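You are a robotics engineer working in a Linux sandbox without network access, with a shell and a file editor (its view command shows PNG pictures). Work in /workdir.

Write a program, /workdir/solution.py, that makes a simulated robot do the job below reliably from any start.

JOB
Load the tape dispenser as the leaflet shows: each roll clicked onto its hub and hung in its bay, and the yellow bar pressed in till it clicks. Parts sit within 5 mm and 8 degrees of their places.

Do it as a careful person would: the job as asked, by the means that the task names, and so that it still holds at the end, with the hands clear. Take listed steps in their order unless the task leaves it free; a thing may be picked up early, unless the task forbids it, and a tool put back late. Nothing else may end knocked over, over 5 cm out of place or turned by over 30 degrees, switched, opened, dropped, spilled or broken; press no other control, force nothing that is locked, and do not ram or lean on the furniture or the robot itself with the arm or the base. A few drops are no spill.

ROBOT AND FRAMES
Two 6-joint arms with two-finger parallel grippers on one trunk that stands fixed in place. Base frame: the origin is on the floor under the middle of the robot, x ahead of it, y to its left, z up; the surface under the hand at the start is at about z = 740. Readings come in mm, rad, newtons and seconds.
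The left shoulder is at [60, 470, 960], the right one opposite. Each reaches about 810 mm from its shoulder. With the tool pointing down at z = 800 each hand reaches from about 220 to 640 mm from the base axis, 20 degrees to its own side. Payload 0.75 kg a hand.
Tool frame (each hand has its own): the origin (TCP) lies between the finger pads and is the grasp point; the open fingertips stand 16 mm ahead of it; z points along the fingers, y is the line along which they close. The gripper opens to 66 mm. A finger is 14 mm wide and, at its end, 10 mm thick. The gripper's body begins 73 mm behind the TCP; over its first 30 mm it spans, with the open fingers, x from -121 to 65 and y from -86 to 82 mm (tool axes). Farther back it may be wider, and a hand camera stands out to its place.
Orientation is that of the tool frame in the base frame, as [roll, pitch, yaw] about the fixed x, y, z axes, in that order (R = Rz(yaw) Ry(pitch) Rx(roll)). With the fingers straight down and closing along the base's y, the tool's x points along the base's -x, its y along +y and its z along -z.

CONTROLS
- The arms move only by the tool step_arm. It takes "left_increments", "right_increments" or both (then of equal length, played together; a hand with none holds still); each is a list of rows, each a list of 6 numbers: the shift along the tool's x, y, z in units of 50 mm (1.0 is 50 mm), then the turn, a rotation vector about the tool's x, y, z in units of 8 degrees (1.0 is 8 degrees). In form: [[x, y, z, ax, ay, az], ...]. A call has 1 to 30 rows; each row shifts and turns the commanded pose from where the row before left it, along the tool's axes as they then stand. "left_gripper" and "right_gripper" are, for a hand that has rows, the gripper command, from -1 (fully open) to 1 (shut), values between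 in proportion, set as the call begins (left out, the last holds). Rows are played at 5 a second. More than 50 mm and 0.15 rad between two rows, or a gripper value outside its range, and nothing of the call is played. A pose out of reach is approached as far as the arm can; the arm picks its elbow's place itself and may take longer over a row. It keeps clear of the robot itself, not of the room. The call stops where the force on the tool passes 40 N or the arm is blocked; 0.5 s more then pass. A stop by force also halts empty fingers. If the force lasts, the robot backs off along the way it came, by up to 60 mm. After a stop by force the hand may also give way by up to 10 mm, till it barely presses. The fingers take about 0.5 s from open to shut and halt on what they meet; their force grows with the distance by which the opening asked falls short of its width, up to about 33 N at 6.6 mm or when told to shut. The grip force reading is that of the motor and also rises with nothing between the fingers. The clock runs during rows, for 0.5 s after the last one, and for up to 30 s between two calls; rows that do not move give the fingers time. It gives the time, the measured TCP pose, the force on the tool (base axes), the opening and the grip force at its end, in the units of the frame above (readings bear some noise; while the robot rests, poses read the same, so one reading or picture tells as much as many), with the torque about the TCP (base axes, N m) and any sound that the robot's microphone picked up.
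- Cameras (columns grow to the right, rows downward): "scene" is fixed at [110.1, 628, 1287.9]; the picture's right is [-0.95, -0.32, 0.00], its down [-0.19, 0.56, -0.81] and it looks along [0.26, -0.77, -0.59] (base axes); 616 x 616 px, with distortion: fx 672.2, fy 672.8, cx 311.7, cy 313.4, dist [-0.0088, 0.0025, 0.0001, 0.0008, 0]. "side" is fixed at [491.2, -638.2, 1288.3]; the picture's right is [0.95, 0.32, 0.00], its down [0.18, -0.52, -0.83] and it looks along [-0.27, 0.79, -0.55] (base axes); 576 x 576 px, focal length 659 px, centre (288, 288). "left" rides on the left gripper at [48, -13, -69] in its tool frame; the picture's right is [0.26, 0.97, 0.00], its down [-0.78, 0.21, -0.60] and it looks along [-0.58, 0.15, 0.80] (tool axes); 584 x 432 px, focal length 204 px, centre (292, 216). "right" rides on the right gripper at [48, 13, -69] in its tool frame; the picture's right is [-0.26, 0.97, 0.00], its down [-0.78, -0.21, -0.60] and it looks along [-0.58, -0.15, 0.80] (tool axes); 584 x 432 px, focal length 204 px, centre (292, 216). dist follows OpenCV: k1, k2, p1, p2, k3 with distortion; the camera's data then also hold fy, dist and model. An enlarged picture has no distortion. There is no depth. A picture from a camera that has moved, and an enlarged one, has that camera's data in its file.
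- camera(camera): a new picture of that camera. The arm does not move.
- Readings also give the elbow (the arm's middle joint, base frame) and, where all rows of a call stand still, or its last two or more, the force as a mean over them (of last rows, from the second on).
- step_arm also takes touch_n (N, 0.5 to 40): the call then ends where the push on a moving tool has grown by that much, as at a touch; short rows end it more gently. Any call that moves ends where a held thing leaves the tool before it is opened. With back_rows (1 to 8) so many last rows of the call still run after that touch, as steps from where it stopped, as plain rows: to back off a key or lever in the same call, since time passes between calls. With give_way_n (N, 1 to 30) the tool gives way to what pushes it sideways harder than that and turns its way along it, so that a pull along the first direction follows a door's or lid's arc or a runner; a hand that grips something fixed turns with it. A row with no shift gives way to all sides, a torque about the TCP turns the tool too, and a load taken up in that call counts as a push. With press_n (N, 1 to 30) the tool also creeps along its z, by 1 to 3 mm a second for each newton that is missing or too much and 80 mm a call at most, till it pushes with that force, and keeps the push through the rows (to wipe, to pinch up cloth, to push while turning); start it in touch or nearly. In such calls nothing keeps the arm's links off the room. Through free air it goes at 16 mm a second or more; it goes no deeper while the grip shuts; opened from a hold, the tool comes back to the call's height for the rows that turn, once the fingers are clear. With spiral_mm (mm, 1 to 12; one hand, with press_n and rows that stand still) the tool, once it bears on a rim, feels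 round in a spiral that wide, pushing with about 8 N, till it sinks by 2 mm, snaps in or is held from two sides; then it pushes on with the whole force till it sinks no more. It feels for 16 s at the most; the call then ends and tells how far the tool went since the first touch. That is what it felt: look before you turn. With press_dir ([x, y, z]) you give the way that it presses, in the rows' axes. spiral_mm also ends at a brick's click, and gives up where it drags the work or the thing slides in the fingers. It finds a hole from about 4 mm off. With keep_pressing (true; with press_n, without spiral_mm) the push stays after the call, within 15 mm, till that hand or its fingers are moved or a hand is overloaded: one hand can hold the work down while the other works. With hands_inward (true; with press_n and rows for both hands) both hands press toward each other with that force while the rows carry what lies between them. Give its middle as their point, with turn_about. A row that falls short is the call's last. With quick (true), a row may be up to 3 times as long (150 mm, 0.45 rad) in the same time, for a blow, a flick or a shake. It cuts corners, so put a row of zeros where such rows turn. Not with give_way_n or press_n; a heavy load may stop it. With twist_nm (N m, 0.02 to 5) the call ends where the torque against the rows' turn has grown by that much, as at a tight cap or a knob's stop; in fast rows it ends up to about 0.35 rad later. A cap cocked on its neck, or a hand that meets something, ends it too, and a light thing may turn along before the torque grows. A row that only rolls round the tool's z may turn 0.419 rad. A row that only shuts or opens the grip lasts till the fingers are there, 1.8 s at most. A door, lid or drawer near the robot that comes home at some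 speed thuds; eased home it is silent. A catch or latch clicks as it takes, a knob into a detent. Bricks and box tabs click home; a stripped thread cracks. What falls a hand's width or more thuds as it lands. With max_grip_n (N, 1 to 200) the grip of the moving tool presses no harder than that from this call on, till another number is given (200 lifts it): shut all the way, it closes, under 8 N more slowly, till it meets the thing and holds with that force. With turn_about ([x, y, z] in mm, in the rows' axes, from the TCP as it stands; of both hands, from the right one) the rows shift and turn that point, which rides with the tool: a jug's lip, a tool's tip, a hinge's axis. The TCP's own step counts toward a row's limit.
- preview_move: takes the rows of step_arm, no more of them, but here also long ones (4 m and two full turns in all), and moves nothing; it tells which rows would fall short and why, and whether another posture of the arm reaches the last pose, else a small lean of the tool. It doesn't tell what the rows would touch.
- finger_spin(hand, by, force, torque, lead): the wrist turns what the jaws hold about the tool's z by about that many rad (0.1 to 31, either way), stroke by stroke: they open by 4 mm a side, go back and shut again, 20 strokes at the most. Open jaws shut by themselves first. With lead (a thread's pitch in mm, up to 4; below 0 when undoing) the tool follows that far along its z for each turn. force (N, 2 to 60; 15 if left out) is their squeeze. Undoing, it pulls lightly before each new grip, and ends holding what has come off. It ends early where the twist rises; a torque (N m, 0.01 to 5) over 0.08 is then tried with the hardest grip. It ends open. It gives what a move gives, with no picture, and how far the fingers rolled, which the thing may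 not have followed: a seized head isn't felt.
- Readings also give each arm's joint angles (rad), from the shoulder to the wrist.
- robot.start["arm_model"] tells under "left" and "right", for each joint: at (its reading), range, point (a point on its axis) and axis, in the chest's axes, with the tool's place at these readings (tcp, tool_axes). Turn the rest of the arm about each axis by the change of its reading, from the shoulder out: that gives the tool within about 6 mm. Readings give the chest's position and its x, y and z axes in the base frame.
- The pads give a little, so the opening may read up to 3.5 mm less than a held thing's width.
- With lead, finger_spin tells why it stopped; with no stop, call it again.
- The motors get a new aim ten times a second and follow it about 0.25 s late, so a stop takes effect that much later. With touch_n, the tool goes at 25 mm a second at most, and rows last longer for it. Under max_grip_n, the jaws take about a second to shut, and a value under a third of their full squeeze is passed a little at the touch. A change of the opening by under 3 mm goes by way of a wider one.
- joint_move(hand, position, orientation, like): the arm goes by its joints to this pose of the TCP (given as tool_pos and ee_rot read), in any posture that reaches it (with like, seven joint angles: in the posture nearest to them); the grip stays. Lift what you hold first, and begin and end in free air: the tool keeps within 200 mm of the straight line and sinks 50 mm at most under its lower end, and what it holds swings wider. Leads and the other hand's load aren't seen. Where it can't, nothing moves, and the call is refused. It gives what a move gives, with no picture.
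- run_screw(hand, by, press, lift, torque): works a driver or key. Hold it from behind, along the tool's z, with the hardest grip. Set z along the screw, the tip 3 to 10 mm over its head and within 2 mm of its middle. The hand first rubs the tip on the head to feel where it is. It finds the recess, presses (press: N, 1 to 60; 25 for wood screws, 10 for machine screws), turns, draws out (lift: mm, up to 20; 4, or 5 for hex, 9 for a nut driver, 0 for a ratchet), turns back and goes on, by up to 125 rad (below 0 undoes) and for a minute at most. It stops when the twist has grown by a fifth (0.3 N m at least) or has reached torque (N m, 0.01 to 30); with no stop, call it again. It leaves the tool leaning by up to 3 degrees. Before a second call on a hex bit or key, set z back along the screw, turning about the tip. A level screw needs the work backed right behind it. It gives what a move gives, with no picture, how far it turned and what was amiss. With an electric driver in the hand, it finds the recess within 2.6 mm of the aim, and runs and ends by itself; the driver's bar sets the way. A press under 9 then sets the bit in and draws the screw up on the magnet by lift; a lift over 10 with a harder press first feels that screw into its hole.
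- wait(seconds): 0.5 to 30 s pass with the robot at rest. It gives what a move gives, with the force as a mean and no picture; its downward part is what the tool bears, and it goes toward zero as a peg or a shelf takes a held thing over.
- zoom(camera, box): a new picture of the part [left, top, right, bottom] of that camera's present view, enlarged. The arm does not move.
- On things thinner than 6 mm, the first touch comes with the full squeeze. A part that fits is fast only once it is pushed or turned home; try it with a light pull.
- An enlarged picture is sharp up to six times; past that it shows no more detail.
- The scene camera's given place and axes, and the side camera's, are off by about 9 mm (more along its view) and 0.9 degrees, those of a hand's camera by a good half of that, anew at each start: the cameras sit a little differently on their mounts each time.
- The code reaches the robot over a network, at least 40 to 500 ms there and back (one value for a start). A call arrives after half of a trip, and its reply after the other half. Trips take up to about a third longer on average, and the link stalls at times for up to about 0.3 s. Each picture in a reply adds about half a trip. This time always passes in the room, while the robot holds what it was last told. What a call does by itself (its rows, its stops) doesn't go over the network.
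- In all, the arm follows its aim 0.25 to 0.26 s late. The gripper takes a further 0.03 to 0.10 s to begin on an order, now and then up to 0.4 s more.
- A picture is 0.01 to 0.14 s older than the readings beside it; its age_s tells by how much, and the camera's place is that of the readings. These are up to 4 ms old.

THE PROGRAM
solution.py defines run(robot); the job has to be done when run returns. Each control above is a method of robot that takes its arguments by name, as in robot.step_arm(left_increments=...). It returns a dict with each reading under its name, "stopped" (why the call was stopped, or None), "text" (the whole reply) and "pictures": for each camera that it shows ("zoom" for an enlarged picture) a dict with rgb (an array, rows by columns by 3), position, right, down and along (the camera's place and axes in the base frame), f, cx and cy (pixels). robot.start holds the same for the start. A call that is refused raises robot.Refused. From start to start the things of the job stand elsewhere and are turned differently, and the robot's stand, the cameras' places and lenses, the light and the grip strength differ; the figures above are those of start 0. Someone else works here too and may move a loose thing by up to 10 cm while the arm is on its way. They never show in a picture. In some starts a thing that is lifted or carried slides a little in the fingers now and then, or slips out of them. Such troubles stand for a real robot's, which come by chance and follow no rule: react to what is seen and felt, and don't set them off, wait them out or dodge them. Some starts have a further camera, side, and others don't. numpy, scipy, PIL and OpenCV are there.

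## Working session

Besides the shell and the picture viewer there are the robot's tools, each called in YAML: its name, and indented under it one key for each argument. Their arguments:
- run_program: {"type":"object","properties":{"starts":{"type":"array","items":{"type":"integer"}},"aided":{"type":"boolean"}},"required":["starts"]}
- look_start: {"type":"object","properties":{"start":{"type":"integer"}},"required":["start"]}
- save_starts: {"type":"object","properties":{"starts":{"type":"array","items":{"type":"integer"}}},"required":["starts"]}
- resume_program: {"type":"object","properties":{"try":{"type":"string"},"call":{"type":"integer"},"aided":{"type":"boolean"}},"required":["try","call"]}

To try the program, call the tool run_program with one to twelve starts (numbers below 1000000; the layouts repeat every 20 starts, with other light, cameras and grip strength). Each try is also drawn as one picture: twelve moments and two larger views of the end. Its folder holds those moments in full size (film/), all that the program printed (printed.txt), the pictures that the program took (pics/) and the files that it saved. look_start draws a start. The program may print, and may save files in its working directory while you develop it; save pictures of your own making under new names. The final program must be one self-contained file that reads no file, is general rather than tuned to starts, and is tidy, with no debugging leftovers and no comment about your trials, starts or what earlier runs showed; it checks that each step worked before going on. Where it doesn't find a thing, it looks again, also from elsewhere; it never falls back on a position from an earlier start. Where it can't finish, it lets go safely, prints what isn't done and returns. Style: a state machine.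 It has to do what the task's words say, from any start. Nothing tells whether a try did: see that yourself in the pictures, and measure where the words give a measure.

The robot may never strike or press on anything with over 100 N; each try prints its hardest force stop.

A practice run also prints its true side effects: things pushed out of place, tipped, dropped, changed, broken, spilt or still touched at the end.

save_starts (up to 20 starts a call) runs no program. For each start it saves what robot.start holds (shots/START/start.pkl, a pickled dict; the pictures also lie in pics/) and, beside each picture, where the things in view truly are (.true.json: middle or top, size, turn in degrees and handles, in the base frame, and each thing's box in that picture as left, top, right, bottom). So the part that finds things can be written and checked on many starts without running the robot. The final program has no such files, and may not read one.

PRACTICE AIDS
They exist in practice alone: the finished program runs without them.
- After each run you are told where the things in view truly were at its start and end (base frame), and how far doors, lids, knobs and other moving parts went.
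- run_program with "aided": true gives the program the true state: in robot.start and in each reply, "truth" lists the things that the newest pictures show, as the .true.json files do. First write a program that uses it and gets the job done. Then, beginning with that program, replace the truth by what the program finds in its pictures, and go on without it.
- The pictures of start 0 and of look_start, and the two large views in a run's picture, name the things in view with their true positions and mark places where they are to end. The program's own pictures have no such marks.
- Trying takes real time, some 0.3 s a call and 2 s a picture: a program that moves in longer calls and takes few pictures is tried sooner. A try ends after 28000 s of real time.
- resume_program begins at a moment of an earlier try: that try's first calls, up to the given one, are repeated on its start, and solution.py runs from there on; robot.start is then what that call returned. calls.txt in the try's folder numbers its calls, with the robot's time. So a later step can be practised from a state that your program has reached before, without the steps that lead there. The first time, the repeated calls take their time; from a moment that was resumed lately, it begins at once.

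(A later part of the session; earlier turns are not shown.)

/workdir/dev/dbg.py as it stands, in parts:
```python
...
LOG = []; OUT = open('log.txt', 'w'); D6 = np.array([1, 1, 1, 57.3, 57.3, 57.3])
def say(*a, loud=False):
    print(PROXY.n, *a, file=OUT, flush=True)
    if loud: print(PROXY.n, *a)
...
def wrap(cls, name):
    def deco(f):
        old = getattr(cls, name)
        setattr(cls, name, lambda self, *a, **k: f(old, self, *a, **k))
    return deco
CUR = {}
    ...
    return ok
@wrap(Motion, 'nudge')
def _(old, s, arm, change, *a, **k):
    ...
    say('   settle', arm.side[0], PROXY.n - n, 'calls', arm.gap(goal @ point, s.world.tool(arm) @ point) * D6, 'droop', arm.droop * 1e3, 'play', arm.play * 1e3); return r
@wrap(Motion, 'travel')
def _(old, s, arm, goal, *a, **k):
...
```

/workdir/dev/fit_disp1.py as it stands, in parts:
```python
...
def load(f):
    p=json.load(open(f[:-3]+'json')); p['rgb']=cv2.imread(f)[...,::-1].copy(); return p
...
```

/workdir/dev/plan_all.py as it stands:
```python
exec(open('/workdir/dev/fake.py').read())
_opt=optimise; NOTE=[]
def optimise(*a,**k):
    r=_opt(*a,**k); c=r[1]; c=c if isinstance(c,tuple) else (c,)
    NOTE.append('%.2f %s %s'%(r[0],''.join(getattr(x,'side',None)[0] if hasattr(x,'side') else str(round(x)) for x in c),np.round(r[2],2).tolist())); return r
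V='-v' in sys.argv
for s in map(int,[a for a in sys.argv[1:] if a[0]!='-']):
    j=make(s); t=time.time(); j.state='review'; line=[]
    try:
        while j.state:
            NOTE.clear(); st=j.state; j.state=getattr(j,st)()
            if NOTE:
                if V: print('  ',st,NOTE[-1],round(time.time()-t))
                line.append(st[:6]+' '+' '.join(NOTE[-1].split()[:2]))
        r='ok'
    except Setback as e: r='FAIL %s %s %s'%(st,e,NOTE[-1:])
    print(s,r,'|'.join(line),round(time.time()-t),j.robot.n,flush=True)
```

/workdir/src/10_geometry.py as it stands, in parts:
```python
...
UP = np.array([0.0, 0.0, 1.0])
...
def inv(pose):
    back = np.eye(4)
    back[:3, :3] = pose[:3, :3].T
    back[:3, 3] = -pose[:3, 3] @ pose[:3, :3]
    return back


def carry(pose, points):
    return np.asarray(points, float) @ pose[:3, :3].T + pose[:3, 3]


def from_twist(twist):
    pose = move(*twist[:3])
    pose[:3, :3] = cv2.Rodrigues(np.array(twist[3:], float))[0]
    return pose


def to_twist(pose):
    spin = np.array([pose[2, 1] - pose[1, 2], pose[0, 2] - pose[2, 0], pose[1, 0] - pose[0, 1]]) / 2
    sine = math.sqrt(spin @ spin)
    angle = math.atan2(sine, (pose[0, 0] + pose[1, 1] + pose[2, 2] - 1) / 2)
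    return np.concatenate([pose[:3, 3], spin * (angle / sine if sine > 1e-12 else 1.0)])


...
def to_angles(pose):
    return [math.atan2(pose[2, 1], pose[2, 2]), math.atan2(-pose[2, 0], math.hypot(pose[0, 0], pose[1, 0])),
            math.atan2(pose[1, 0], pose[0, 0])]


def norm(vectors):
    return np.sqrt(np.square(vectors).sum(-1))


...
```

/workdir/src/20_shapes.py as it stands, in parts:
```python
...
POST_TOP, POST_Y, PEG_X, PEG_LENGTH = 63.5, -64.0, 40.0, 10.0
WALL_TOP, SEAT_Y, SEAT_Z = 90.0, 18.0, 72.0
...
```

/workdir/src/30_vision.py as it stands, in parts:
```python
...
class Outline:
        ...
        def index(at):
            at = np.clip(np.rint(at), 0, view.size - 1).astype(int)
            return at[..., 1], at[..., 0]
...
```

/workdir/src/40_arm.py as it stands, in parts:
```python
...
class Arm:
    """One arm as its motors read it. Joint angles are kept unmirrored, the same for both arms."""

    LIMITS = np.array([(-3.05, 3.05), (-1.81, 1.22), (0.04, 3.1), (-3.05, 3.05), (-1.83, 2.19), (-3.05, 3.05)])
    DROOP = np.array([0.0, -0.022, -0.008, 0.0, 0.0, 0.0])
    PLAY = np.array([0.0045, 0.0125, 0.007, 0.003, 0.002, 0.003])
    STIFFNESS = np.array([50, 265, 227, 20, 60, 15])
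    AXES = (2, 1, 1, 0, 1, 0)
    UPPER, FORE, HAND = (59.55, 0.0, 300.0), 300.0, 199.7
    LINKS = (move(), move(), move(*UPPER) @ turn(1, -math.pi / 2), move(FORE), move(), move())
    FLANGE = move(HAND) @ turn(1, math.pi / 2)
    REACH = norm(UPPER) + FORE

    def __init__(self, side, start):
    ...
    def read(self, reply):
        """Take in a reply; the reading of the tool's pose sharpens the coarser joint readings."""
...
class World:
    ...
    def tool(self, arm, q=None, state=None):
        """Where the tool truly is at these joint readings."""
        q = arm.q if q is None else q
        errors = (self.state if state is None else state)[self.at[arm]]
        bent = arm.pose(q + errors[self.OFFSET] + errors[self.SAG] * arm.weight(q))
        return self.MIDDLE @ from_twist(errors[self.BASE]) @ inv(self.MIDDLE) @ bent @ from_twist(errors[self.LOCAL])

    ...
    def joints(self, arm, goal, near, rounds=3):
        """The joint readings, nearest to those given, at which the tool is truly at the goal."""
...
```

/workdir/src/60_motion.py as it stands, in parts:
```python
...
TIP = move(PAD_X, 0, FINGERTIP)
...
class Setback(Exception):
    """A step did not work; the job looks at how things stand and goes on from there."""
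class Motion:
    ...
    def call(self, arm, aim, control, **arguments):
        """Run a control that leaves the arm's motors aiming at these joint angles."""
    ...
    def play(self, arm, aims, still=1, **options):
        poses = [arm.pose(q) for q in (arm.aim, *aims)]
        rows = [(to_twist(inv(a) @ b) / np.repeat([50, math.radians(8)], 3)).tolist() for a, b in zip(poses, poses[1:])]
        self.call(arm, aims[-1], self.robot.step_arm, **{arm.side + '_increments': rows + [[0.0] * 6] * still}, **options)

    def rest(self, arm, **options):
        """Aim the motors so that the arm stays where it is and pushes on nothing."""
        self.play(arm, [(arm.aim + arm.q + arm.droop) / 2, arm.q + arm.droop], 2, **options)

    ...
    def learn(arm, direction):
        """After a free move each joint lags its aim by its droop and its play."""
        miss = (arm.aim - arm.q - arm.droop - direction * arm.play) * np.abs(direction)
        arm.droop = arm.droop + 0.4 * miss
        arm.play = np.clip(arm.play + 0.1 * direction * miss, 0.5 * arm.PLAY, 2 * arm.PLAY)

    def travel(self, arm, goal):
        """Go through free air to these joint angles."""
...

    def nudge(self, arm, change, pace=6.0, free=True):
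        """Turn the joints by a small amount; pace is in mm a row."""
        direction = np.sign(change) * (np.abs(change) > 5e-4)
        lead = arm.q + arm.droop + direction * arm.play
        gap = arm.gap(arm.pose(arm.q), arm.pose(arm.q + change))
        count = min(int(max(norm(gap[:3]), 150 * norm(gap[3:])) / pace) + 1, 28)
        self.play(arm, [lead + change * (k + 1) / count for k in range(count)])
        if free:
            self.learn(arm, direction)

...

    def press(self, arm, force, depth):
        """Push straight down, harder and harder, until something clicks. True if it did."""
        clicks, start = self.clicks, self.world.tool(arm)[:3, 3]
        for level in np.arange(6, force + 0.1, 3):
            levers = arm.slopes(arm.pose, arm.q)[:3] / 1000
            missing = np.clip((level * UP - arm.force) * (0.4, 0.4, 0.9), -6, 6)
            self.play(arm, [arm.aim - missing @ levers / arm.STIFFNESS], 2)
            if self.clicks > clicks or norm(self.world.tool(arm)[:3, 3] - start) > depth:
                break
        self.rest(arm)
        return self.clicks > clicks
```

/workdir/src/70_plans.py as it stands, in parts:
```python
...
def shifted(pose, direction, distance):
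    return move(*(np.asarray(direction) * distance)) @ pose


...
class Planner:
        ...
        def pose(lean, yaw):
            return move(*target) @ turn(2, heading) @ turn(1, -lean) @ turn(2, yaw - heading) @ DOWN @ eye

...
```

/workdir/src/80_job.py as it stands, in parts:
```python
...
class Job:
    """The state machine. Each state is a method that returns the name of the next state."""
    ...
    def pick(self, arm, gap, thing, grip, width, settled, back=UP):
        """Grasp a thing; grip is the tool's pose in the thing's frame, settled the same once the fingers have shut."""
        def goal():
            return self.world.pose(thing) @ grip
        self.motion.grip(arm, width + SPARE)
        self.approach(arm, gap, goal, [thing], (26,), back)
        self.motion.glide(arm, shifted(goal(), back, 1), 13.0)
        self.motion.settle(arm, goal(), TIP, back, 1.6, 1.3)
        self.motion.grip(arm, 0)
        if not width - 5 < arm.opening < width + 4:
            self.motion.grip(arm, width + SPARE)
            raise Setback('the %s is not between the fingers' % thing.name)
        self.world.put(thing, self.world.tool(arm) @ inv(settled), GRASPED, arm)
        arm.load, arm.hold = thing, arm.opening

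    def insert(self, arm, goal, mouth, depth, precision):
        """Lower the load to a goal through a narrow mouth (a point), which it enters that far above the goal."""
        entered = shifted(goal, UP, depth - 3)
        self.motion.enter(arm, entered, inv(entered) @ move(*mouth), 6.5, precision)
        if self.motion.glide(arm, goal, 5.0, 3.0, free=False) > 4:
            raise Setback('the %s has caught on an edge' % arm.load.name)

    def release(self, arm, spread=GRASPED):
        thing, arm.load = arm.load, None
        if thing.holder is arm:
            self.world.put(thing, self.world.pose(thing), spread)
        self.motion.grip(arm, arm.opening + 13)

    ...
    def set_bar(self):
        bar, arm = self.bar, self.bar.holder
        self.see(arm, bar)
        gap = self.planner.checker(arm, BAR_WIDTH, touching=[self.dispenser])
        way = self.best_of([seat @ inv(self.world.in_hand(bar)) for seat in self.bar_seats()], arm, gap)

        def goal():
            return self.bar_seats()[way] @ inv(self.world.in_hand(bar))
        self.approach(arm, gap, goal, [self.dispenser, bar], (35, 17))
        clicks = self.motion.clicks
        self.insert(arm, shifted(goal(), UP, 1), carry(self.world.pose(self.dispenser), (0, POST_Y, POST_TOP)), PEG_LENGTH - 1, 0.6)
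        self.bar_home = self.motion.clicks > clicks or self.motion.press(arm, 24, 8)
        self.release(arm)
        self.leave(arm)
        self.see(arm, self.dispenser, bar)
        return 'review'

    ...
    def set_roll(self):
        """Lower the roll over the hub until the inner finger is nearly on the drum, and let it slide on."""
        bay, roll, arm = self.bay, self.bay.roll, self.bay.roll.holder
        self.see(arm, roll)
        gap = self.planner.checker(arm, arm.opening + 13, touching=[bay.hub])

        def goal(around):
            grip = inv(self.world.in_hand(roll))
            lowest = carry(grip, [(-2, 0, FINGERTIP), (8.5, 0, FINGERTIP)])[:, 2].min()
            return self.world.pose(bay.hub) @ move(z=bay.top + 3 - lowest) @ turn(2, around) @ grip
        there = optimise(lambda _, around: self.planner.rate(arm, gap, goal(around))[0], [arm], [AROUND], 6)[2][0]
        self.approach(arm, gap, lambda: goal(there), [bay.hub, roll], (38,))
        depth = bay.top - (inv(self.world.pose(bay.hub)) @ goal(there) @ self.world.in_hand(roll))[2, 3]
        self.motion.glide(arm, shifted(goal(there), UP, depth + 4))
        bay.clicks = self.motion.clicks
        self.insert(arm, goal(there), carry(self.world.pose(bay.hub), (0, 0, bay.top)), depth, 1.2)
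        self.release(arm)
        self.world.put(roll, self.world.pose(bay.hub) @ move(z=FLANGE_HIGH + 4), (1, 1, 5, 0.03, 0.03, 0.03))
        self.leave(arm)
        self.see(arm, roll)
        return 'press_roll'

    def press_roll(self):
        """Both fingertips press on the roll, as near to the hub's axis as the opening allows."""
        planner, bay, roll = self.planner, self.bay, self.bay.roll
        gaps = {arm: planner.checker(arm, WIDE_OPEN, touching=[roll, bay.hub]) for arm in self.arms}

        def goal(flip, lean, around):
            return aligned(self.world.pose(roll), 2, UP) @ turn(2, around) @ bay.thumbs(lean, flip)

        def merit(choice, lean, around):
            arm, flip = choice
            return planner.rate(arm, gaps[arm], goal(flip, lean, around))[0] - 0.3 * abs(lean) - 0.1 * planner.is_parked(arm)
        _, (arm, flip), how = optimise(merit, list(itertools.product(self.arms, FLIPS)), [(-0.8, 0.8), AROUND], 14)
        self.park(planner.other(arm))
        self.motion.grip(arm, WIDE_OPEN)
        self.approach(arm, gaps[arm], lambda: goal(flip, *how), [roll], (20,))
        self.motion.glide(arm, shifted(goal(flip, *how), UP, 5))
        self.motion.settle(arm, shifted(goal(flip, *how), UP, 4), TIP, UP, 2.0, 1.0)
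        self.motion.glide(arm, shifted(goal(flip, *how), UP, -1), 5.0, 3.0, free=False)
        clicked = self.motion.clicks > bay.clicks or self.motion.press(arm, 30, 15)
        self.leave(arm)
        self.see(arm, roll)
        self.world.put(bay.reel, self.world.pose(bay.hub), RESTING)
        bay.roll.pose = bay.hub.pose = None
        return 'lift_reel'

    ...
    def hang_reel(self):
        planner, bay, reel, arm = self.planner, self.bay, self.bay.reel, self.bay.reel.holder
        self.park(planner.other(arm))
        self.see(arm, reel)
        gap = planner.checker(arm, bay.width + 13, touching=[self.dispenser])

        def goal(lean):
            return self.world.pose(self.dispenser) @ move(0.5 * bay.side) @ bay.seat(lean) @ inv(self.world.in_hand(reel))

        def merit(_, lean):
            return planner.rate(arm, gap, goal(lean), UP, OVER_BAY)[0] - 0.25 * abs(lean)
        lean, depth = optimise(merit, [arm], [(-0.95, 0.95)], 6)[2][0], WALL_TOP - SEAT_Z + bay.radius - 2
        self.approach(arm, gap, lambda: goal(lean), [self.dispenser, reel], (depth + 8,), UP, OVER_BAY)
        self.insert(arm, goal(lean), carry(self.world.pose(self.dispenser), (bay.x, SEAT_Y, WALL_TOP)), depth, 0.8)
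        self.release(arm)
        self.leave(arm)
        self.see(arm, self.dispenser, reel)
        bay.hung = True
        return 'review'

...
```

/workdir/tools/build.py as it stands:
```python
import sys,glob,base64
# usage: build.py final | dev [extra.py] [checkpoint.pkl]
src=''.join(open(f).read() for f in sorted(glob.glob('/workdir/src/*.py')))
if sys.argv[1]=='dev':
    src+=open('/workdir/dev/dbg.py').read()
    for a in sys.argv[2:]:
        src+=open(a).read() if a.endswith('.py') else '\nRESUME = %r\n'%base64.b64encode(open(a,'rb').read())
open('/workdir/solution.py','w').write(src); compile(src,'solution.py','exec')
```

```bash
cd /workdir; cat > dev/x3.py <<'E'
def set_bar(s):
    arm=s.bar.holder; m=s.motion; rec=[]; R=s.robot
    def note(tag): r=LOG[-1][4]; rec.append((tag,arm.aim.copy(),arm.q.copy(),r['left_force'],r['left_moment'],r['time']))
    def jm(aim): m.call(arm,aim,R.joint_move,hand=arm.side,position=arm.pose(aim)[:3,3].tolist(),orientation=to_angles(arm.pose(aim)),like=np.insert(aim*arm.signs,2,0).tolist())
    m.travel(arm,np.array([-0.99,0.3,1.56,-0.15,0.95,-2.55])); m.rest(arm); note('rest'); base=arm.aim.copy()
    for k in range(12): m.play(arm,[base],0); note('zero1')
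    for k in range(6): m.play(arm,[base],9); note('zero10')
    for k in range(6): m.call(arm,base,R.wait,seconds=1.0); note('wait')
    for k in range(8): jm(base); note('jm')
    for k in list(range(16))+list(range(16,-6,-1)): m.play(arm,[base+np.array([1,1.5,1,1,1,1])*k*1.5e-3],1); note('ramp')
    for k in list(range(16))+list(range(16,-6,-1)): jm(base+np.array([1,1.5,1,1,1,1])*k*1.5e-3); note('jramp')
    pickle.dump(rec,open('rec.pkl','wb'))
Job.set_bar=set_bar
E
python tools/build.py dev dev/x3.py runs/013_start0/ck/025_set_bar.pkl
```

```text
(no output)
```

resume_program:
  try: "013_start0"
  call: 25

```text
start 0: the program ran to its end; ended at 216 s after 111 calls; force stops 0; side effects: tape bar is still touched; picture: runs/014_start0/film.png
truly, at the start (base frame, mm): tape dispenser middle [373.0, 8.0, 785.0], turned -85.0 degrees; narrow hub middle [465.0, 150.0, 793.0], turned -90.0 degrees; wide hub middle [465.0, -130.0, 799.0], turned -90.0 degrees; double-sided tape roll middle [328.0, 180.0, 752.0], turned -80.0 degrees; kraft tape roll middle [331.0, -156.0, 758.0], turned -79.0 degrees; tape rest bar middle [500.0, 13.0, 753.0], turned -89.0 degrees; kraft snack box right lid corner flap middle [386.0, -322.0, 743.0], turned to -0.0 degrees (shut 90.0, open 0.0); kraft snack box lid lip middle [295.0, -322.0, 744.0], turned to 12.0 degrees (shut 90.0, open 0.0); leaflet middle [621.0, 10.0, 873.0], turned -90.0 degrees; kraft snack box right lid tongue middle [387.0, -358.0, 744.0], turned to -0.0 degrees (shut 36.0, open 0.0); strawberry drink middle [312.0, 279.0, 782.0], turned -20.0 degrees; mango drink middle [382.0, 279.0, 782.0], turned -20.0 degrees; kraft snack box right lid skirt middle [385.0, -395.0, 743.0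], turned to 12.0 degrees (shut 90.0, open 0.0); kraft snack box left lid corner flap middle [204.0, -322.0, 743.0], turned to -0.0 degrees (shut 90.0, open 0.0); kraft snack box lid middle [295.0, -395.0, 740.0], turned to -0.0 degrees (shut 90.0, open 0.0); kraft snack box left lid tongue middle [203.0, -358.0, 744.0], turned to -0.0 degrees (shut 36.0, open 0.0)
truly, at the end (base frame, mm): tape dispenser middle [373.0, 8.0, 785.0], turned -85.0 degrees; narrow hub middle [465.0, 150.0, 793.0], turned -90.0 degrees; wide hub middle [465.0, -130.0, 799.0], turned -90.0 degrees; double-sided tape roll middle [328.0, 180.0, 752.0], turned -80.0 degrees; kraft tape roll middle [331.0, -156.0, 758.0], turned -79.0 degrees; tape rest bar middle [313.0, -7.0, 959.0], turned -84.0 degrees; strawberry drink middle [312.0, 279.0, 782.0], turned -20.0 degrees; mango drink middle [382.0, 279.0, 782.0], turned -20.0 degrees; leaflet middle [621.0, 10.0, 873.0], turned -90.0 degrees; kraft snack box right lid skirt middle [385.0, -395.0, 743.0], turned to 12.0 degrees (shut 90.0, open 0.0); kraft snack box lid middle [295.0, -395.0, 740.0], turned to -0.0 degrees (shut 90.0, open 0.0); kraft snack box right lid tongue middle [387.0, -358.0, 744.0], turned to -0.0 degrees (shut 36.0, open 0.0); kraft snack box lid lip middle [295.0, -322.0, 744.0], turned to 12.0 degrees (shut 90.0, open 0.0); kraft snack box right lid corner flap middle [386.0, -322.0, 743.0], turned to -0.0 degrees (shut 90.0, open 0.0); kraft snack box back wall middle [295.0, -486.0, 740.0], turned to -0.0 degrees (shut 90.0, open 0.0); kraft snack box right back corner flap middle [380.0, -490.0, 740.0], turned to 0.0 degrees (shut 90.0, open 0.0)
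truly, parts that move: kraft snack box right lid corner flap turns from 90 (shut) to 0 (open) degrees: -0 at the start, -0 to -0 on the way, -0 at the end; kraft snack box lid lip turns from 90 (shut) to 0 (open) degrees: 12 at the start, 12 to 12 on the way, 12 at the end; kraft snack box right lid tongue turns from 36 (shut) to 0 (open) degrees: -0 at the start, -0 to -0 on the way, -0 at the end; kraft snack box right lid skirt turns from 90 (shut) to 0 (open) degrees: 12 at the start, 12 to 12 on the way, 12 at the end; kraft snack box left lid corner flap turns from 90 (shut) to 0 (open) degrees: -0 at the start, -0 to -0 on the way, -0 at the end; kraft snack box lid turns from 90 (shut) to 0 (open) degrees: -0 at the start, -0 to -0 on the way, -0 at the end; kraft snack box left lid tongue turns from 36 (shut) to 0 (open) degrees: -0 at the start, -0 to -0 on the way, -0 at the end; kraft snack box back wall turns from 90 (shut) to 0 (open) degrees: -0 at the start, -0 to -0 on the way, -0 at the end
```

```bash
cd /workdir; cat > /tmp/a.py <<'E'
import pickle,numpy as np,sys
np.set_printoptions(precision=2,suppress=True,linewidth=220,formatter={'float':lambda x:'%5.1f'%x})
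rec=pickle.load(open('runs/014_start0/rec.pkl','rb')); a0,q0=rec[0][1:3]
for tag,a,q,F,M,t in rec: print('%-6s %4.1f'%(tag,(a-a0)[0]*1e3),(q-q0)*1e3,np.array(F),t)
E
python /tmp/a.py
```

```text
rest    0.0 [  0.0   0.0   0.0   0.0   0.0   0.0] [  1.7  -2.0  -0.7] 71.6
zero1   0.0 [  0.3  -0.0  -0.2  -0.4   0.1  -0.7] [  1.0  -2.4  -1.3] 72.7
zero1   0.0 [  0.3  -0.2  -0.2  -0.4   0.2  -0.7] [  2.0  -2.8  -0.8] 73.8
zero1   0.0 [  0.3  -0.3  -0.3  -0.4   0.3  -0.7] [  1.1  -3.0  -0.7] 75.0
zero1   0.0 [  0.4  -0.4  -0.3  -0.4   0.4  -0.7] [  1.6  -3.1  -0.6] 76.0
zero1   0.0 [  0.7  -0.5  -0.1  -0.3   0.4  -0.6] [  0.7  -1.2  -0.6] 77.1
zero1   0.0 [  0.7  -1.2   0.2  -0.3   0.4  -0.6] [  1.9  -2.2  -0.4] 78.3
zero1   0.0 [  0.7  -1.2   0.2  -0.3   0.4  -0.6] [  1.3  -2.3  -0.9] 79.3
zero1   0.0 [  0.7  -1.4  -0.0   0.0  -0.4   0.1] [  2.3  -2.7  -0.9] 80.5
zero1   0.0 [  0.7  -2.0   0.7   0.0  -0.9   0.2] [  1.5  -2.8   0.1] 81.6
zero1   0.0 [  0.6  -2.1   1.3  -0.0  -2.0   0.2] [  1.1  -2.3  -0.9] 82.7
zero1   0.0 [  0.7  -2.6   0.9   0.0  -1.7   0.2] [  2.1  -2.6  -0.4] 83.8
zero1   0.0 [  0.8  -2.8   0.9   0.0  -1.6   0.2] [  1.8  -2.5  -0.2] 85.1
zero10  0.0 [  0.9  -3.2   1.1  -0.3  -1.9  -0.2] [  1.1  -1.7  -0.2] 88.1
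zero10  0.0 [  1.2  -3.6   1.2  -0.7  -1.7   1.0] [  1.4  -3.4  -0.7] 91.0
zero10  0.0 [  1.0  -3.6   0.7  -0.7  -1.7   0.9] [  1.0  -1.8  -0.1] 93.9
zero10  0.0 [  1.0  -3.8   0.7  -0.7  -1.6   0.9] [  0.7  -1.7  -1.2] 96.8
zero10  0.0 [  0.8  -4.6   1.0  -0.0  -1.9   1.1] [  1.7  -1.7   0.2] 99.7
zero10  0.0 [  1.2  -4.8   1.1  -0.7  -2.4   1.4] [  0.9  -1.2  -0.2] 102.6
wait    0.0 [  1.3  -4.9   1.0  -0.7  -2.3   1.4] [  1.5  -0.5  -0.5] 104.5
wait    0.0 [  1.5  -4.8   1.1  -0.6  -2.4   1.5] [  0.4  -1.7  -0.7] 106.4
wait    0.0 [  1.5  -5.0   1.0  -0.6  -2.3   1.5] [  0.2  -0.4  -1.0] 108.3
wait    0.0 [  1.5  -5.1   1.0  -0.6  -2.2   1.5] [  0.9  -0.7  -1.2] 110.2
wait    0.0 [  1.5  -5.2   0.9  -0.6  -2.1   1.5] [  1.2  -0.9  -0.7] 112.1
wait    0.0 [  1.5  -5.4   0.9  -0.6  -2.0   1.4] [  0.6  -0.8  -0.7] 114.1
jm      0.0 [  1.5  -5.4   0.9  -0.6  -2.0   1.4] [  0.6  -0.7   0.3] 115.2
jm      0.0 [  1.5  -5.5   0.8  -0.6  -2.0   1.4] [  1.1  -0.8  -0.3] 116.3
jm      0.0 [  1.5  -5.9   1.2  -0.6  -2.1   1.4] [ -0.1  -0.8  -1.0] 117.4
jm      0.0 [  1.5  -5.9   1.2  -0.6  -2.1   1.4] [  0.4  -0.9   0.0] 118.5
jm      0.0 [  1.4  -6.0   1.3  -0.7  -2.1   1.4] [  1.4  -0.3  -0.3] 119.7
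jm      0.0 [  1.5  -6.2   1.5  -1.1  -2.6   1.5] [  0.8  -1.7  -0.5] 120.8
jm      0.0 [  1.5  -6.3   1.4  -1.1  -2.6   1.5] [  1.1  -0.4   0.1] 122.0
jm      0.0 [  1.5  -6.3   1.4  -1.1  -2.6   1.5] [  0.4  -1.4  -0.3] 123.1
ramp    0.0 [  1.5  -6.3   1.4  -1.1  -2.6   1.5] [  1.8  -1.1  -0.4] 124.4
ramp    1.5 [  1.8  -7.1   2.6  -0.9  -7.6   1.0] [  2.3  -3.5   1.9] 125.7
ramp    3.0 [  1.4  -7.3   2.9   3.4  -4.9   1.6] [  1.0  -2.8   0.8] 127.1
ramp    4.5 [  1.5  -6.9   4.1   3.8   4.6   1.5] [ -3.0   3.4  -0.4] 128.4
ramp    6.0 [  2.1  -6.9   4.5   3.2  -4.6   6.5] [  1.1  -1.8   1.9] 129.7
ramp    7.5 [  3.3  -7.1   5.7   1.4   1.4  10.8] [ -0.5  -0.3   1.4] 131.0
ramp    9.0 [  3.3  -6.3   6.6  10.0   1.6   8.1] [  0.4  -0.2   2.7] 132.3
ramp   10.5 [  5.3  -4.7   9.3   7.2   1.4  13.6] [ -0.3  -0.4   2.8] 133.7
ramp   12.0 [  6.9   2.1   9.8   7.6  11.4  13.3] [ -0.9   0.3   1.2] 135.0
ramp   13.5 [  7.4   2.3  10.1   8.6  10.0  13.3] [  0.0  -1.7   1.7] 136.3
ramp   15.0 [  8.7   3.1  10.8  13.0   9.2  14.8] [  0.7   0.3   2.0] 137.6
ramp   16.5 [ 12.7   4.6  17.1  13.7   9.8  20.6] [ -0.5   0.1   1.0] 138.9
ramp   18.0 [ 14.2   8.8  17.7  12.9  11.9  20.1] [ -0.6   0.8   0.5] 140.2
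ramp   19.5 [ 14.9  11.5  18.0  18.0  15.8  20.4] [ -0.9   2.1   0.7] 141.6
ramp   21.0 [ 17.3  12.0  18.5  17.9  17.1  23.7] [ -0.3  -0.3   2.1] 142.9
ramp   22.5 [ 19.9  14.0  21.7  18.0  13.1  23.3] [ -0.3   0.0   2.4] 144.2
ramp   24.0 [ 20.1  18.9  22.4  22.3  22.4  27.2] [ -1.9   2.2   0.6] 145.5
ramp   22.5 [ 20.5  19.3  22.4  18.0  20.6  27.7] [ -0.9   1.1   0.2] 146.8
ramp   21.0 [ 20.7  19.6  22.3  18.3  22.2  26.8] [ -2.0   4.6   0.1] 148.1
ramp   19.5 [ 20.7  19.1  22.2  20.4  13.2  21.0] [  1.7  -1.0   1.1] 149.3
ramp   18.0 [ 20.3  19.1  22.0  20.7  18.6  18.0] [ -1.0   2.3  -1.7] 150.8
ramp   16.5 [ 20.0  18.7  21.7  20.7  18.1  15.3] [ -0.7   2.5  -1.8] 152.2
ramp   15.0 [ 20.1  18.6  21.2  20.7  11.5  14.7] [  0.2   1.1  -1.6] 153.5
ramp   13.5 [ 19.7  18.6  20.6  13.9  12.7  13.4] [ -0.1   0.9  -2.6] 154.8
ramp   12.0 [ 19.5  18.7  18.7  13.8  14.7  13.2] [ -1.0   3.2  -3.2] 156.1
ramp   10.5 [ 16.0  18.8  17.8  13.3   7.2  10.0] [  1.1  -0.4  -4.0] 157.4
ramp    9.0 [ 15.3  18.1  15.5  13.2  11.8   8.0] [ -0.9   1.8  -3.9] 158.7
ramp    7.5 [ 12.1  17.1  14.8  12.9   9.7   3.9] [ -0.6   0.8  -3.3] 160.0
ramp    6.0 [ 11.3  12.1  13.0   9.0  -2.2   3.7] [  2.8  -3.7  -2.0] 161.3
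ramp    4.5 [ 10.0  11.5  13.5   8.3   0.2   3.8] [  1.3  -0.7  -2.8] 162.6
ramp    3.0 [  7.2  10.1  12.6   8.5   1.1  -0.2] [  1.6  -0.6  -4.1] 163.9
ramp    1.5 [  6.8   9.9   7.5   4.8   5.1   1.3] [  0.0  -0.9  -2.9] 165.2
ramp    0.0 [  6.4   3.8   7.9   1.0  -5.0   1.4] [  2.1  -3.4  -2.4] 166.5
ramp   -1.5 [  3.9   3.8   6.5   1.2  -2.4  -0.9] [  0.3   0.8  -5.2] 167.8
ramp   -3.0 [  4.3   0.8   6.5   1.3  -3.5  -2.6] [  0.5  -0.2  -2.9] 169.3
ramp   -4.5 [  1.3   0.0   3.7   0.4  -4.2  -6.0] [  0.3   0.3  -4.0] 170.6
ramp   -6.0 [  1.1  -5.7   3.0  -5.9 -11.6  -2.7] [  1.9  -2.5  -1.6] 171.9
ramp   -7.5 [ -1.3  -6.8   1.3  -5.6 -14.0  -5.7] [  2.2  -2.3  -1.8] 173.3
jramp   0.0 [ -1.3  -7.4   0.6  -6.1  -4.4   2.8] [  0.0  -1.8  -0.5] 174.4
jramp   1.5 [ -1.6  -7.7   0.9  -3.8   0.0   4.5] [  0.1  -0.1   0.7] 175.5
jramp   3.0 [ -0.3  -7.4   1.1  -3.8  -1.4   6.6] [  1.3  -3.2   0.7] 176.7
jramp   4.5 [  0.1  -7.5   4.7   0.9  -4.5   6.2] [  2.2  -2.7   1.3] 177.9
jramp   6.0 [  0.7  -7.7   5.6   5.1  -0.2   6.5] [ -1.0  -0.7   0.5] 179.1
jramp   7.5 [  2.5  -7.8   9.9   6.5  -3.7   9.7] [  0.7  -2.0   1.6] 180.2
jramp   9.0 [  4.2  -6.2   9.7   6.7   3.3   9.9] [ -0.6   0.8   1.5] 181.4
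jramp  10.5 [  5.1  -2.9   9.7  10.2   3.4   9.6] [ -0.2   1.5   0.5] 182.5
jramp  12.0 [  7.2  -2.1   9.9  11.1   5.1  10.0] [  0.4  -1.6   1.7] 183.6
jramp  13.5 [  9.0  -0.4  11.6   8.3   5.1  15.8] [  0.3  -1.5   2.5] 184.7
jramp  15.0 [  8.8   2.8  11.9  20.3  11.0  10.5] [ -0.7   0.3   0.8] 185.8
jramp  16.5 [ 10.4   5.5  13.9  18.0  12.0  16.8] [  0.7  -1.2   1.7] 186.9
jramp  18.0 [ 12.9   7.1  14.0  18.3  13.7  17.1] [ -1.4  -1.0   1.6] 188.0
jramp  19.5 [ 16.4  10.6  16.6  15.4  12.1  25.0] [  0.6  -0.1   2.6] 189.1
jramp  21.0 [ 17.4  15.8  18.5  16.4  21.0  25.0] [ -2.2   2.4   0.6] 190.2
jramp  22.5 [ 17.0  16.8  23.5  21.6  11.7  22.2] [  1.2  -1.0   2.3] 191.4
jramp  24.0 [ 20.8  16.6  23.9  18.3  18.8  29.5] [ -0.7   1.0   1.4] 192.5
jramp  22.5 [ 20.9  17.1  24.3  18.8  19.2  29.5] [ -1.6   3.4  -0.4] 193.6
jramp  21.0 [ 20.5  17.5  24.3  22.5  12.5  25.3] [  1.9  -1.8   1.4] 194.7
jramp  19.5 [ 20.7  17.9  23.6  22.2  17.1  20.6] [ -2.8   2.7  -0.4] 195.7
jramp  18.0 [ 20.8  17.7  24.2  18.2  11.9  20.7] [  1.3  -1.5   0.3] 196.8
jramp  16.5 [ 20.6  17.8  23.8  18.9  13.6  18.5] [ -0.3   1.6  -1.1] 197.9
jramp  15.0 [ 19.3  17.3  24.2  19.6   9.0  15.2] [  0.7  -0.8  -1.9] 199.1
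jramp  13.5 [ 19.2  17.1  24.0  18.8   9.9  15.7] [ -1.5   1.7  -2.4] 200.1
jramp  12.0 [ 19.1  17.5  21.6  11.6  12.3  14.2] [ -0.5   1.2  -2.7] 201.2
jramp  10.5 [ 18.0  17.2  21.1  11.4   6.4  13.1] [  1.2   0.0  -1.3] 202.3
jramp   9.0 [ 15.6  16.7  20.3  11.2   9.4  10.4] [ -0.7   1.3  -3.2] 203.4
jramp   7.5 [ 14.3  16.8  17.0  11.2   8.2   8.0] [ -0.4   1.3  -3.4] 204.6
jramp   6.0 [ 12.0  12.7  17.7   8.9  -4.3   6.4] [  3.3  -2.4  -2.4] 205.7
jramp   4.5 [ 10.0  11.6  16.5   8.4   0.2   3.6] [  1.1  -0.1  -3.6] 206.8
jramp   3.0 [  9.4  10.8  14.7   4.8   1.4   4.6] [ -0.5   1.1  -3.8] 207.9
jramp   1.5 [  9.3   8.0  13.5   1.7  -4.8   4.4] [  2.0  -0.5  -3.3] 209.1
jramp   0.0 [  7.0   6.9  10.3   0.7  -1.8   3.3] [  0.0   0.3  -4.0] 210.2
jramp  -1.5 [  3.8   5.5   8.2   1.1  -1.9  -2.6] [  0.1   0.4  -4.7] 211.3
jramp  -3.0 [  3.5  -0.3   4.0  -2.7  -7.2  -2.7] [  2.3  -2.1  -2.3] 212.5
jramp  -4.5 [  1.5  -0.9   3.6  -2.3  -5.4  -5.3] [ -0.9   0.9  -4.8] 213.5
jramp  -6.0 [  1.8  -3.2   2.9  -6.0  -4.9  -3.4] [  1.2  -0.3  -2.8] 214.7
jramp  -7.5 [ -1.7  -4.1  -0.3  -5.3  -4.3  -9.5] [  0.1   0.8  -3.0] 215.8
```

```bash
cd /workdir
python - <<'E'
def sub(f,a,b,n=1):
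    s=open(f).read(); assert a in s,(f,a); open(f,'w').write(s.replace(a,b,n))
f='src/60_motion.py'
s=open(f).read()
a=s.index('    def nudge(self'); b=s.index('    def press(self')
s=s[:a]+'''    def step(self, arm, goal, pace=6.0, free=True):
        """Move the tool to a pose nearby, at a pace in mm a row. Returns by how far it missed."""
        q = self.world.joints(arm, goal, arm.q)
        if q is None or np.abs(q - arm.q).max() > 0.8:
            raise Setback('out of reach of the %s arm' % arm.side)
        change, gap = q - arm.q, arm.gap(self.world.tool(arm), goal)
        direction = np.sign(change) * (np.abs(change) > 0.2 * arm.PLAY)
        lead = arm.q + arm.droop + direction * arm.play
        count = min(int(max(norm(gap[:3]), 150 * norm(gap[3:])) / pace) + 1, 28)
        self.play(arm, [lead + change * (k + 1) / count for k in range(count)])
        if free:
            self.learn(arm, direction)
        return norm(arm.gap(self.world.tool(arm), goal) * (1, 1, 1, 40, 40, 40))

    def glide(self, arm, goal, stride=20.0, pace=6.0):
        """Move the tool along a straight line, correcting after each stride."""
        start = self.world.tool(arm)
        way = to_twist(inv(start) @ goal)
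        count = int(max(norm(way[:3]), 150 * norm(way[3:])) / stride) + 1
        for k in range(count):
            miss = self.step(arm, start @ from_twist(way * (k + 1) / count), pace)
            if miss > 14:
                raise Setback('something is in the way of the %s hand' % arm.side)
        return miss

    def settle(self, arm, goal, precision):
        """Glide to a pose and go on correcting until the tool rests close to it."""
        miss = self.glide(arm, goal, 14.0)
        for attempt in range(10):
            if miss < precision * (1 + 0.1 * attempt):
                return
            miss = self.step(arm, goal)
        raise Setback('the %s hand does not come to rest in its place' % arm.side)

    def lower(self, arm, goal, depth):
        """Lower the load to a goal through a mouth at that height above it; where it catches, lift it and try again."""
        for _ in range(4):
            self.glide(arm, shifted(goal, UP, depth + 8))
            self.step(arm, shifted(goal, UP, depth + 3), 3.0)
            for height in np.linspace(depth + 3, 0, int(depth / 5) + 3)[1:]:
                miss = self.step(arm, shifted(goal, UP, height), 3.0, free=False)
                if miss > 5:
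                    break
            if miss < 4.5:
                return
        raise Setback('the %s has caught on an edge' % arm.load.name)

'''+s[b:]
s=s.replace('''        arm.droop = arm.droop + 0.4 * miss
        arm.play = np.clip(arm.play + 0.1 * direction * miss, 0.5 * arm.PLAY, 2 * arm.PLAY)''','''        arm.droop = arm.droop + miss * (0.25, 0.35, 0.35, 0.25, 0.25, 0.25)
        arm.play = np.clip(arm.play + direction * miss * (0.2, 0.35, 0.15, 0.05, 0.03, 0.03), 0.5 * arm.PLAY, 2 * arm.PLAY)''')
open(f,'w').write(s)
sub('src/40_arm.py',"DROOP = np.array([0.0, -0.022, -0.008, 0.0, 0.0, 0.0])","DROOP = np.array([0.0, -0.024, -0.008, 0.0, -0.002, 0.0])")
sub('src/40_arm.py',"PLAY = np.array([0.0045, 0.0125, 0.007, 0.003, 0.002, 0.003])","PLAY = np.array([0.0045, 0.014, 0.006, 0.003, 0.0015, 0.002])")
f='src/80_job.py'
sub(f,"""        self.motion.glide(arm, shifted(goal(), back, 1), 13.0)
        self.motion.settle(arm, goal(), TIP, back, 1.6, 1.3)
""","""        self.motion.settle(arm, goal(), 1.7)
""")
s=open(f).read(); a=s.index('    def insert(self'); b=s.index('    def release(self'); open(f,'w').write(s[:a]+s[b:])
sub(f,"self.insert(arm, shifted(goal(), UP, 1), carry(self.world.pose(self.dispenser), (0, POST_Y, POST_TOP)), PEG_LENGTH - 1, 0.6)","self.motion.lower(arm, shifted(goal(), UP, 1), PEG_LENGTH - 1)")
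sub(f,"(35, 17))","(38, 20))")
sub(f,"""        self.motion.glide(arm, shifted(goal(there), UP, depth + 4))
""","")
sub(f,"self.insert(arm, goal(there), carry(self.world.pose(bay.hub), (0, 0, bay.top)), depth, 1.2)","self.motion.lower(arm, goal(there), depth)")
sub(f,"""        self.motion.glide(arm, shifted(goal(flip, *how), UP, 5))
        self.motion.settle(arm, shifted(goal(flip, *how), UP, 4), TIP, UP, 2.0, 1.0)
        self.motion.glide(arm, shifted(goal(flip, *how), UP, -1), 5.0, 3.0, free=False)
""","""        self.motion.settle(arm, shifted(goal(flip, *how), UP, 4), 2.0)
        self.motion.step(arm, shifted(goal(flip, *how), UP, -1), 3.0, free=False)
""")
sub(f,"self.insert(arm, goal(lean), carry(self.world.pose(self.dispenser), (bay.x, SEAT_Y, WALL_TOP)), depth, 0.8)","self.motion.lower(arm, goal(lean), depth)")
sub(f,"(depth + 8,)","(depth + 12,)")
f='dev/dbg.py'
s=open(f).read(); a=s.index("@wrap(Motion, 'nudge')"); b=s.index("@wrap(Motion, 'travel')")
s=s[:a]+'''@wrap(Motion, 'step')
def _(old, s, arm, goal, *a, **k):
    p0 = s.world.tool(arm)[:3, 3]
    try: return old(s, arm, goal, *a, **k)
    finally: say('    step', arm.side[0], goal[:3, 3] - p0, 'miss', arm.gap(goal, s.world.tool(arm)) * D6, 'F', arm.force, arm.opening)
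@wrap(Motion, 'play')
def _(old, s, arm, *a, **k):
    try: return old(s, arm, *a, **k)
    finally:
        if CUR.get('press'): say('    press', s.world.tool(arm)[:3, 3], 'F', arm.force)
@wrap(Motion, 'press')
def _(old, s, *a, **k):
    CUR['press'] = 1
    try: return old(s, *a, **k)
    finally: CUR['press'] = 0
'''+s[b:]
open(f,'w').write(s)
E
python dev/plan_all.py 0 && python tools/build.py dev runs/013_start0/ck/025_set_bar.pkl
```

```text
0 ok pick_b 0.65 l3|pick_r 1.00 l0|set_ro 1.00 l|press_ 1.00 l3|lift_r 0.92 l0|hand_o 1.01 0|hang_r 0.82 r|pick_r 1.00 r0|set_ro 1.00 r|press_ 1.00 r3|lift_r 0.93 r0|hand_o 1.02 0|hang_r 0.83 l 52 235
```

resume_program:
  try: "013_start0"
  call: 25
  aided: true

```text
start 0: the program ran to its end; ended at 269 s after 100 calls; force stops 0; side effects: tape narrow hub is still touched; picture: runs/015_start0/film.png
truly, at the start (base frame, mm): tape dispenser middle [373.0, 8.0, 785.0], turned -85.0 degrees; narrow hub middle [465.0, 150.0, 793.0], turned -90.0 degrees; wide hub middle [465.0, -130.0, 799.0], turned -90.0 degrees; double-sided tape roll middle [328.0, 180.0, 752.0], turned -80.0 degrees; kraft tape roll middle [331.0, -156.0, 758.0], turned -79.0 degrees; tape rest bar middle [500.0, 13.0, 753.0], turned -89.0 degrees; kraft snack box right lid corner flap middle [386.0, -322.0, 743.0], turned to -0.0 degrees (shut 90.0, open 0.0); kraft snack box lid lip middle [295.0, -322.0, 744.0], turned to 12.0 degrees (shut 90.0, open 0.0); leaflet middle [621.0, 10.0, 873.0], turned -90.0 degrees; kraft snack box right lid tongue middle [387.0, -358.0, 744.0], turned to -0.0 degrees (shut 36.0, open 0.0); strawberry drink middle [312.0, 279.0, 782.0], turned -20.0 degrees; mango drink middle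 [382.0, 279.0, 782.0], turned -20.0 degrees; kraft snack box right lid skirt middle [385.0, -395.0, 743.0], turned to 12.0 degrees (shut 90.0, open 0.0); kraft snack box left lid corner flap middle [204.0, -322.0, 743.0], turned to -0.0 degrees (shut 90.0, open 0.0); kraft snack box lid middle [295.0, -395.0, 740.0], turned to -0.0 degrees (shut 90.0, open 0.0); kraft snack box left lid tongue middle [203.0, -358.0, 744.0], turned to -0.0 degrees (shut 36.0, open 0.0)
truly, at the end (base frame, mm): tape dispenser middle [373.0, 8.0, 785.0], turned -85.0 degrees; narrow hub middle [414.0, 153.0, 930.0], turned -83.0 degrees; wide hub middle [465.0, -130.0, 799.0], turned -90.0 degrees; double-sided tape roll middle [414.0, 153.0, 931.0], turned -68.0 degrees; kraft tape roll middle [331.0, -156.0, 758.0], turned -79.0 degrees; tape rest bar middle [309.0, 2.0, 807.0], turned -85.0 degrees; mango drink middle [382.0, 279.0, 782.0], turned -20.0 degrees; strawberry drink middle [312.0, 279.0, 782.0], turned -20.0 degrees; mango drink middle [452.0, 347.0, 782.0], turned 15.0 degrees; strawberry drink middle [382.0, 347.0, 782.0], turned -55.0 degrees; leaflet middle [621.0, 10.0, 873.0], turned -90.0 degrees; mango drink middle [312.0, 347.0, 782.0], turned -90.0 degrees; strawberry drink middle [452.0, 415.0, 782.0], turned 15.0 degrees; mango drink middle [382.0, 415.0, 782.0], turned -55.0 degrees; strawberry drink middle [312.0, 415.0, 782.0], turned -90.0 degrees; kraft snack box lid lip middle [295.0, -322.0, 744.0], turned to 12.0 degrees (shut 90.0, open 0.0)
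truly, parts that move: kraft snack box right lid corner flap turns from 90 (shut) to 0 (open) degrees: -0 at the start, -0 to -0 on the way, -0 at the end; kraft snack box lid lip turns from 90 (shut) to 0 (open) degrees: 12 at the start, 12 to 12 on the way, 12 at the end; kraft snack box right lid tongue turns from 36 (shut) to 0 (open) degrees: -0 at the start, -0 to -0 on the way, -0 at the end; kraft snack box right lid skirt turns from 90 (shut) to 0 (open) degrees: 12 at the start, 12 to 12 on the way, 12 at the end; kraft snack box left lid corner flap turns from 90 (shut) to 0 (open) degrees: -0 at the start, -0 to -0 on the way, -0 at the end; kraft snack box lid turns from 90 (shut) to 0 (open) degrees: -0 at the start, -0 to -0 on the way, -0 at the end; kraft snack box left lid tongue turns from 36 (shut) to 0 (open) degrees: -0 at the start, -0 to -0 on the way, -0 at the end
125 SETBACK hand_over the white reel is not where it was
125 Traceback (most recent call last):
  File "solution.py", line 1515, in run
    patch(job); job.run()
                ~~~~~~~^^
  File "solution.py", line 1132, in run
    self.state = getattr(self, self.state)()
                 ~~~~~~~~~~~~~~~~~~~~~~~~~^^
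  File "solution.py", line 1433, in <lambda>
    setattr(cls, name, lambda self, *a, **k: f(old, self, *a, **k))
                                             ~^^^^^^^^^^^^^^^^^^^^
  File "solution.py", line 1502, in _
    try: return old(s)
                ~~~^^^
  File "solution.py", line 1374, in hand_over
    self.pick(taker, lambda *at: taking(*at, balls), reel, turn(2, how[-1]) @ bay.rim_grip(flip), bay.width + 1,
    ~~~~~~~~~^^^^^^^^^^^^^^^^^^^^^^^^^^^^^^^^^^^^^^^^^^^^^^^^^^^^^^^^^^^^^^^^^^^^^^^^^^^^^^^^^^^^^^^^^^^^^^^^^^^
              bay.rim_grip(flip), -take[:3, 2])
              ^^^^^^^^^^^^^^^^^^^^^^^^^^^^^^^^^
  File "solution.py", line 1179, in pick
    self.approach(arm, gap, goal, [thing], (26,), back)
    ~~~~~~~~~~~~~^^^^^^^^^^^^^^^^^^^^^^^^^^^^^^^^^^^^^^
  File "solution.py", line 1162, in approach
    self.see(arm, *things)
    ~~~~~~~~^^^^^^^^^^^^^^
  File "solution.py", line 1156, in see
    raise Setback('the %s is not where it was' % thing.name)
<run_path>.Setback: the white reel is not where it was
```

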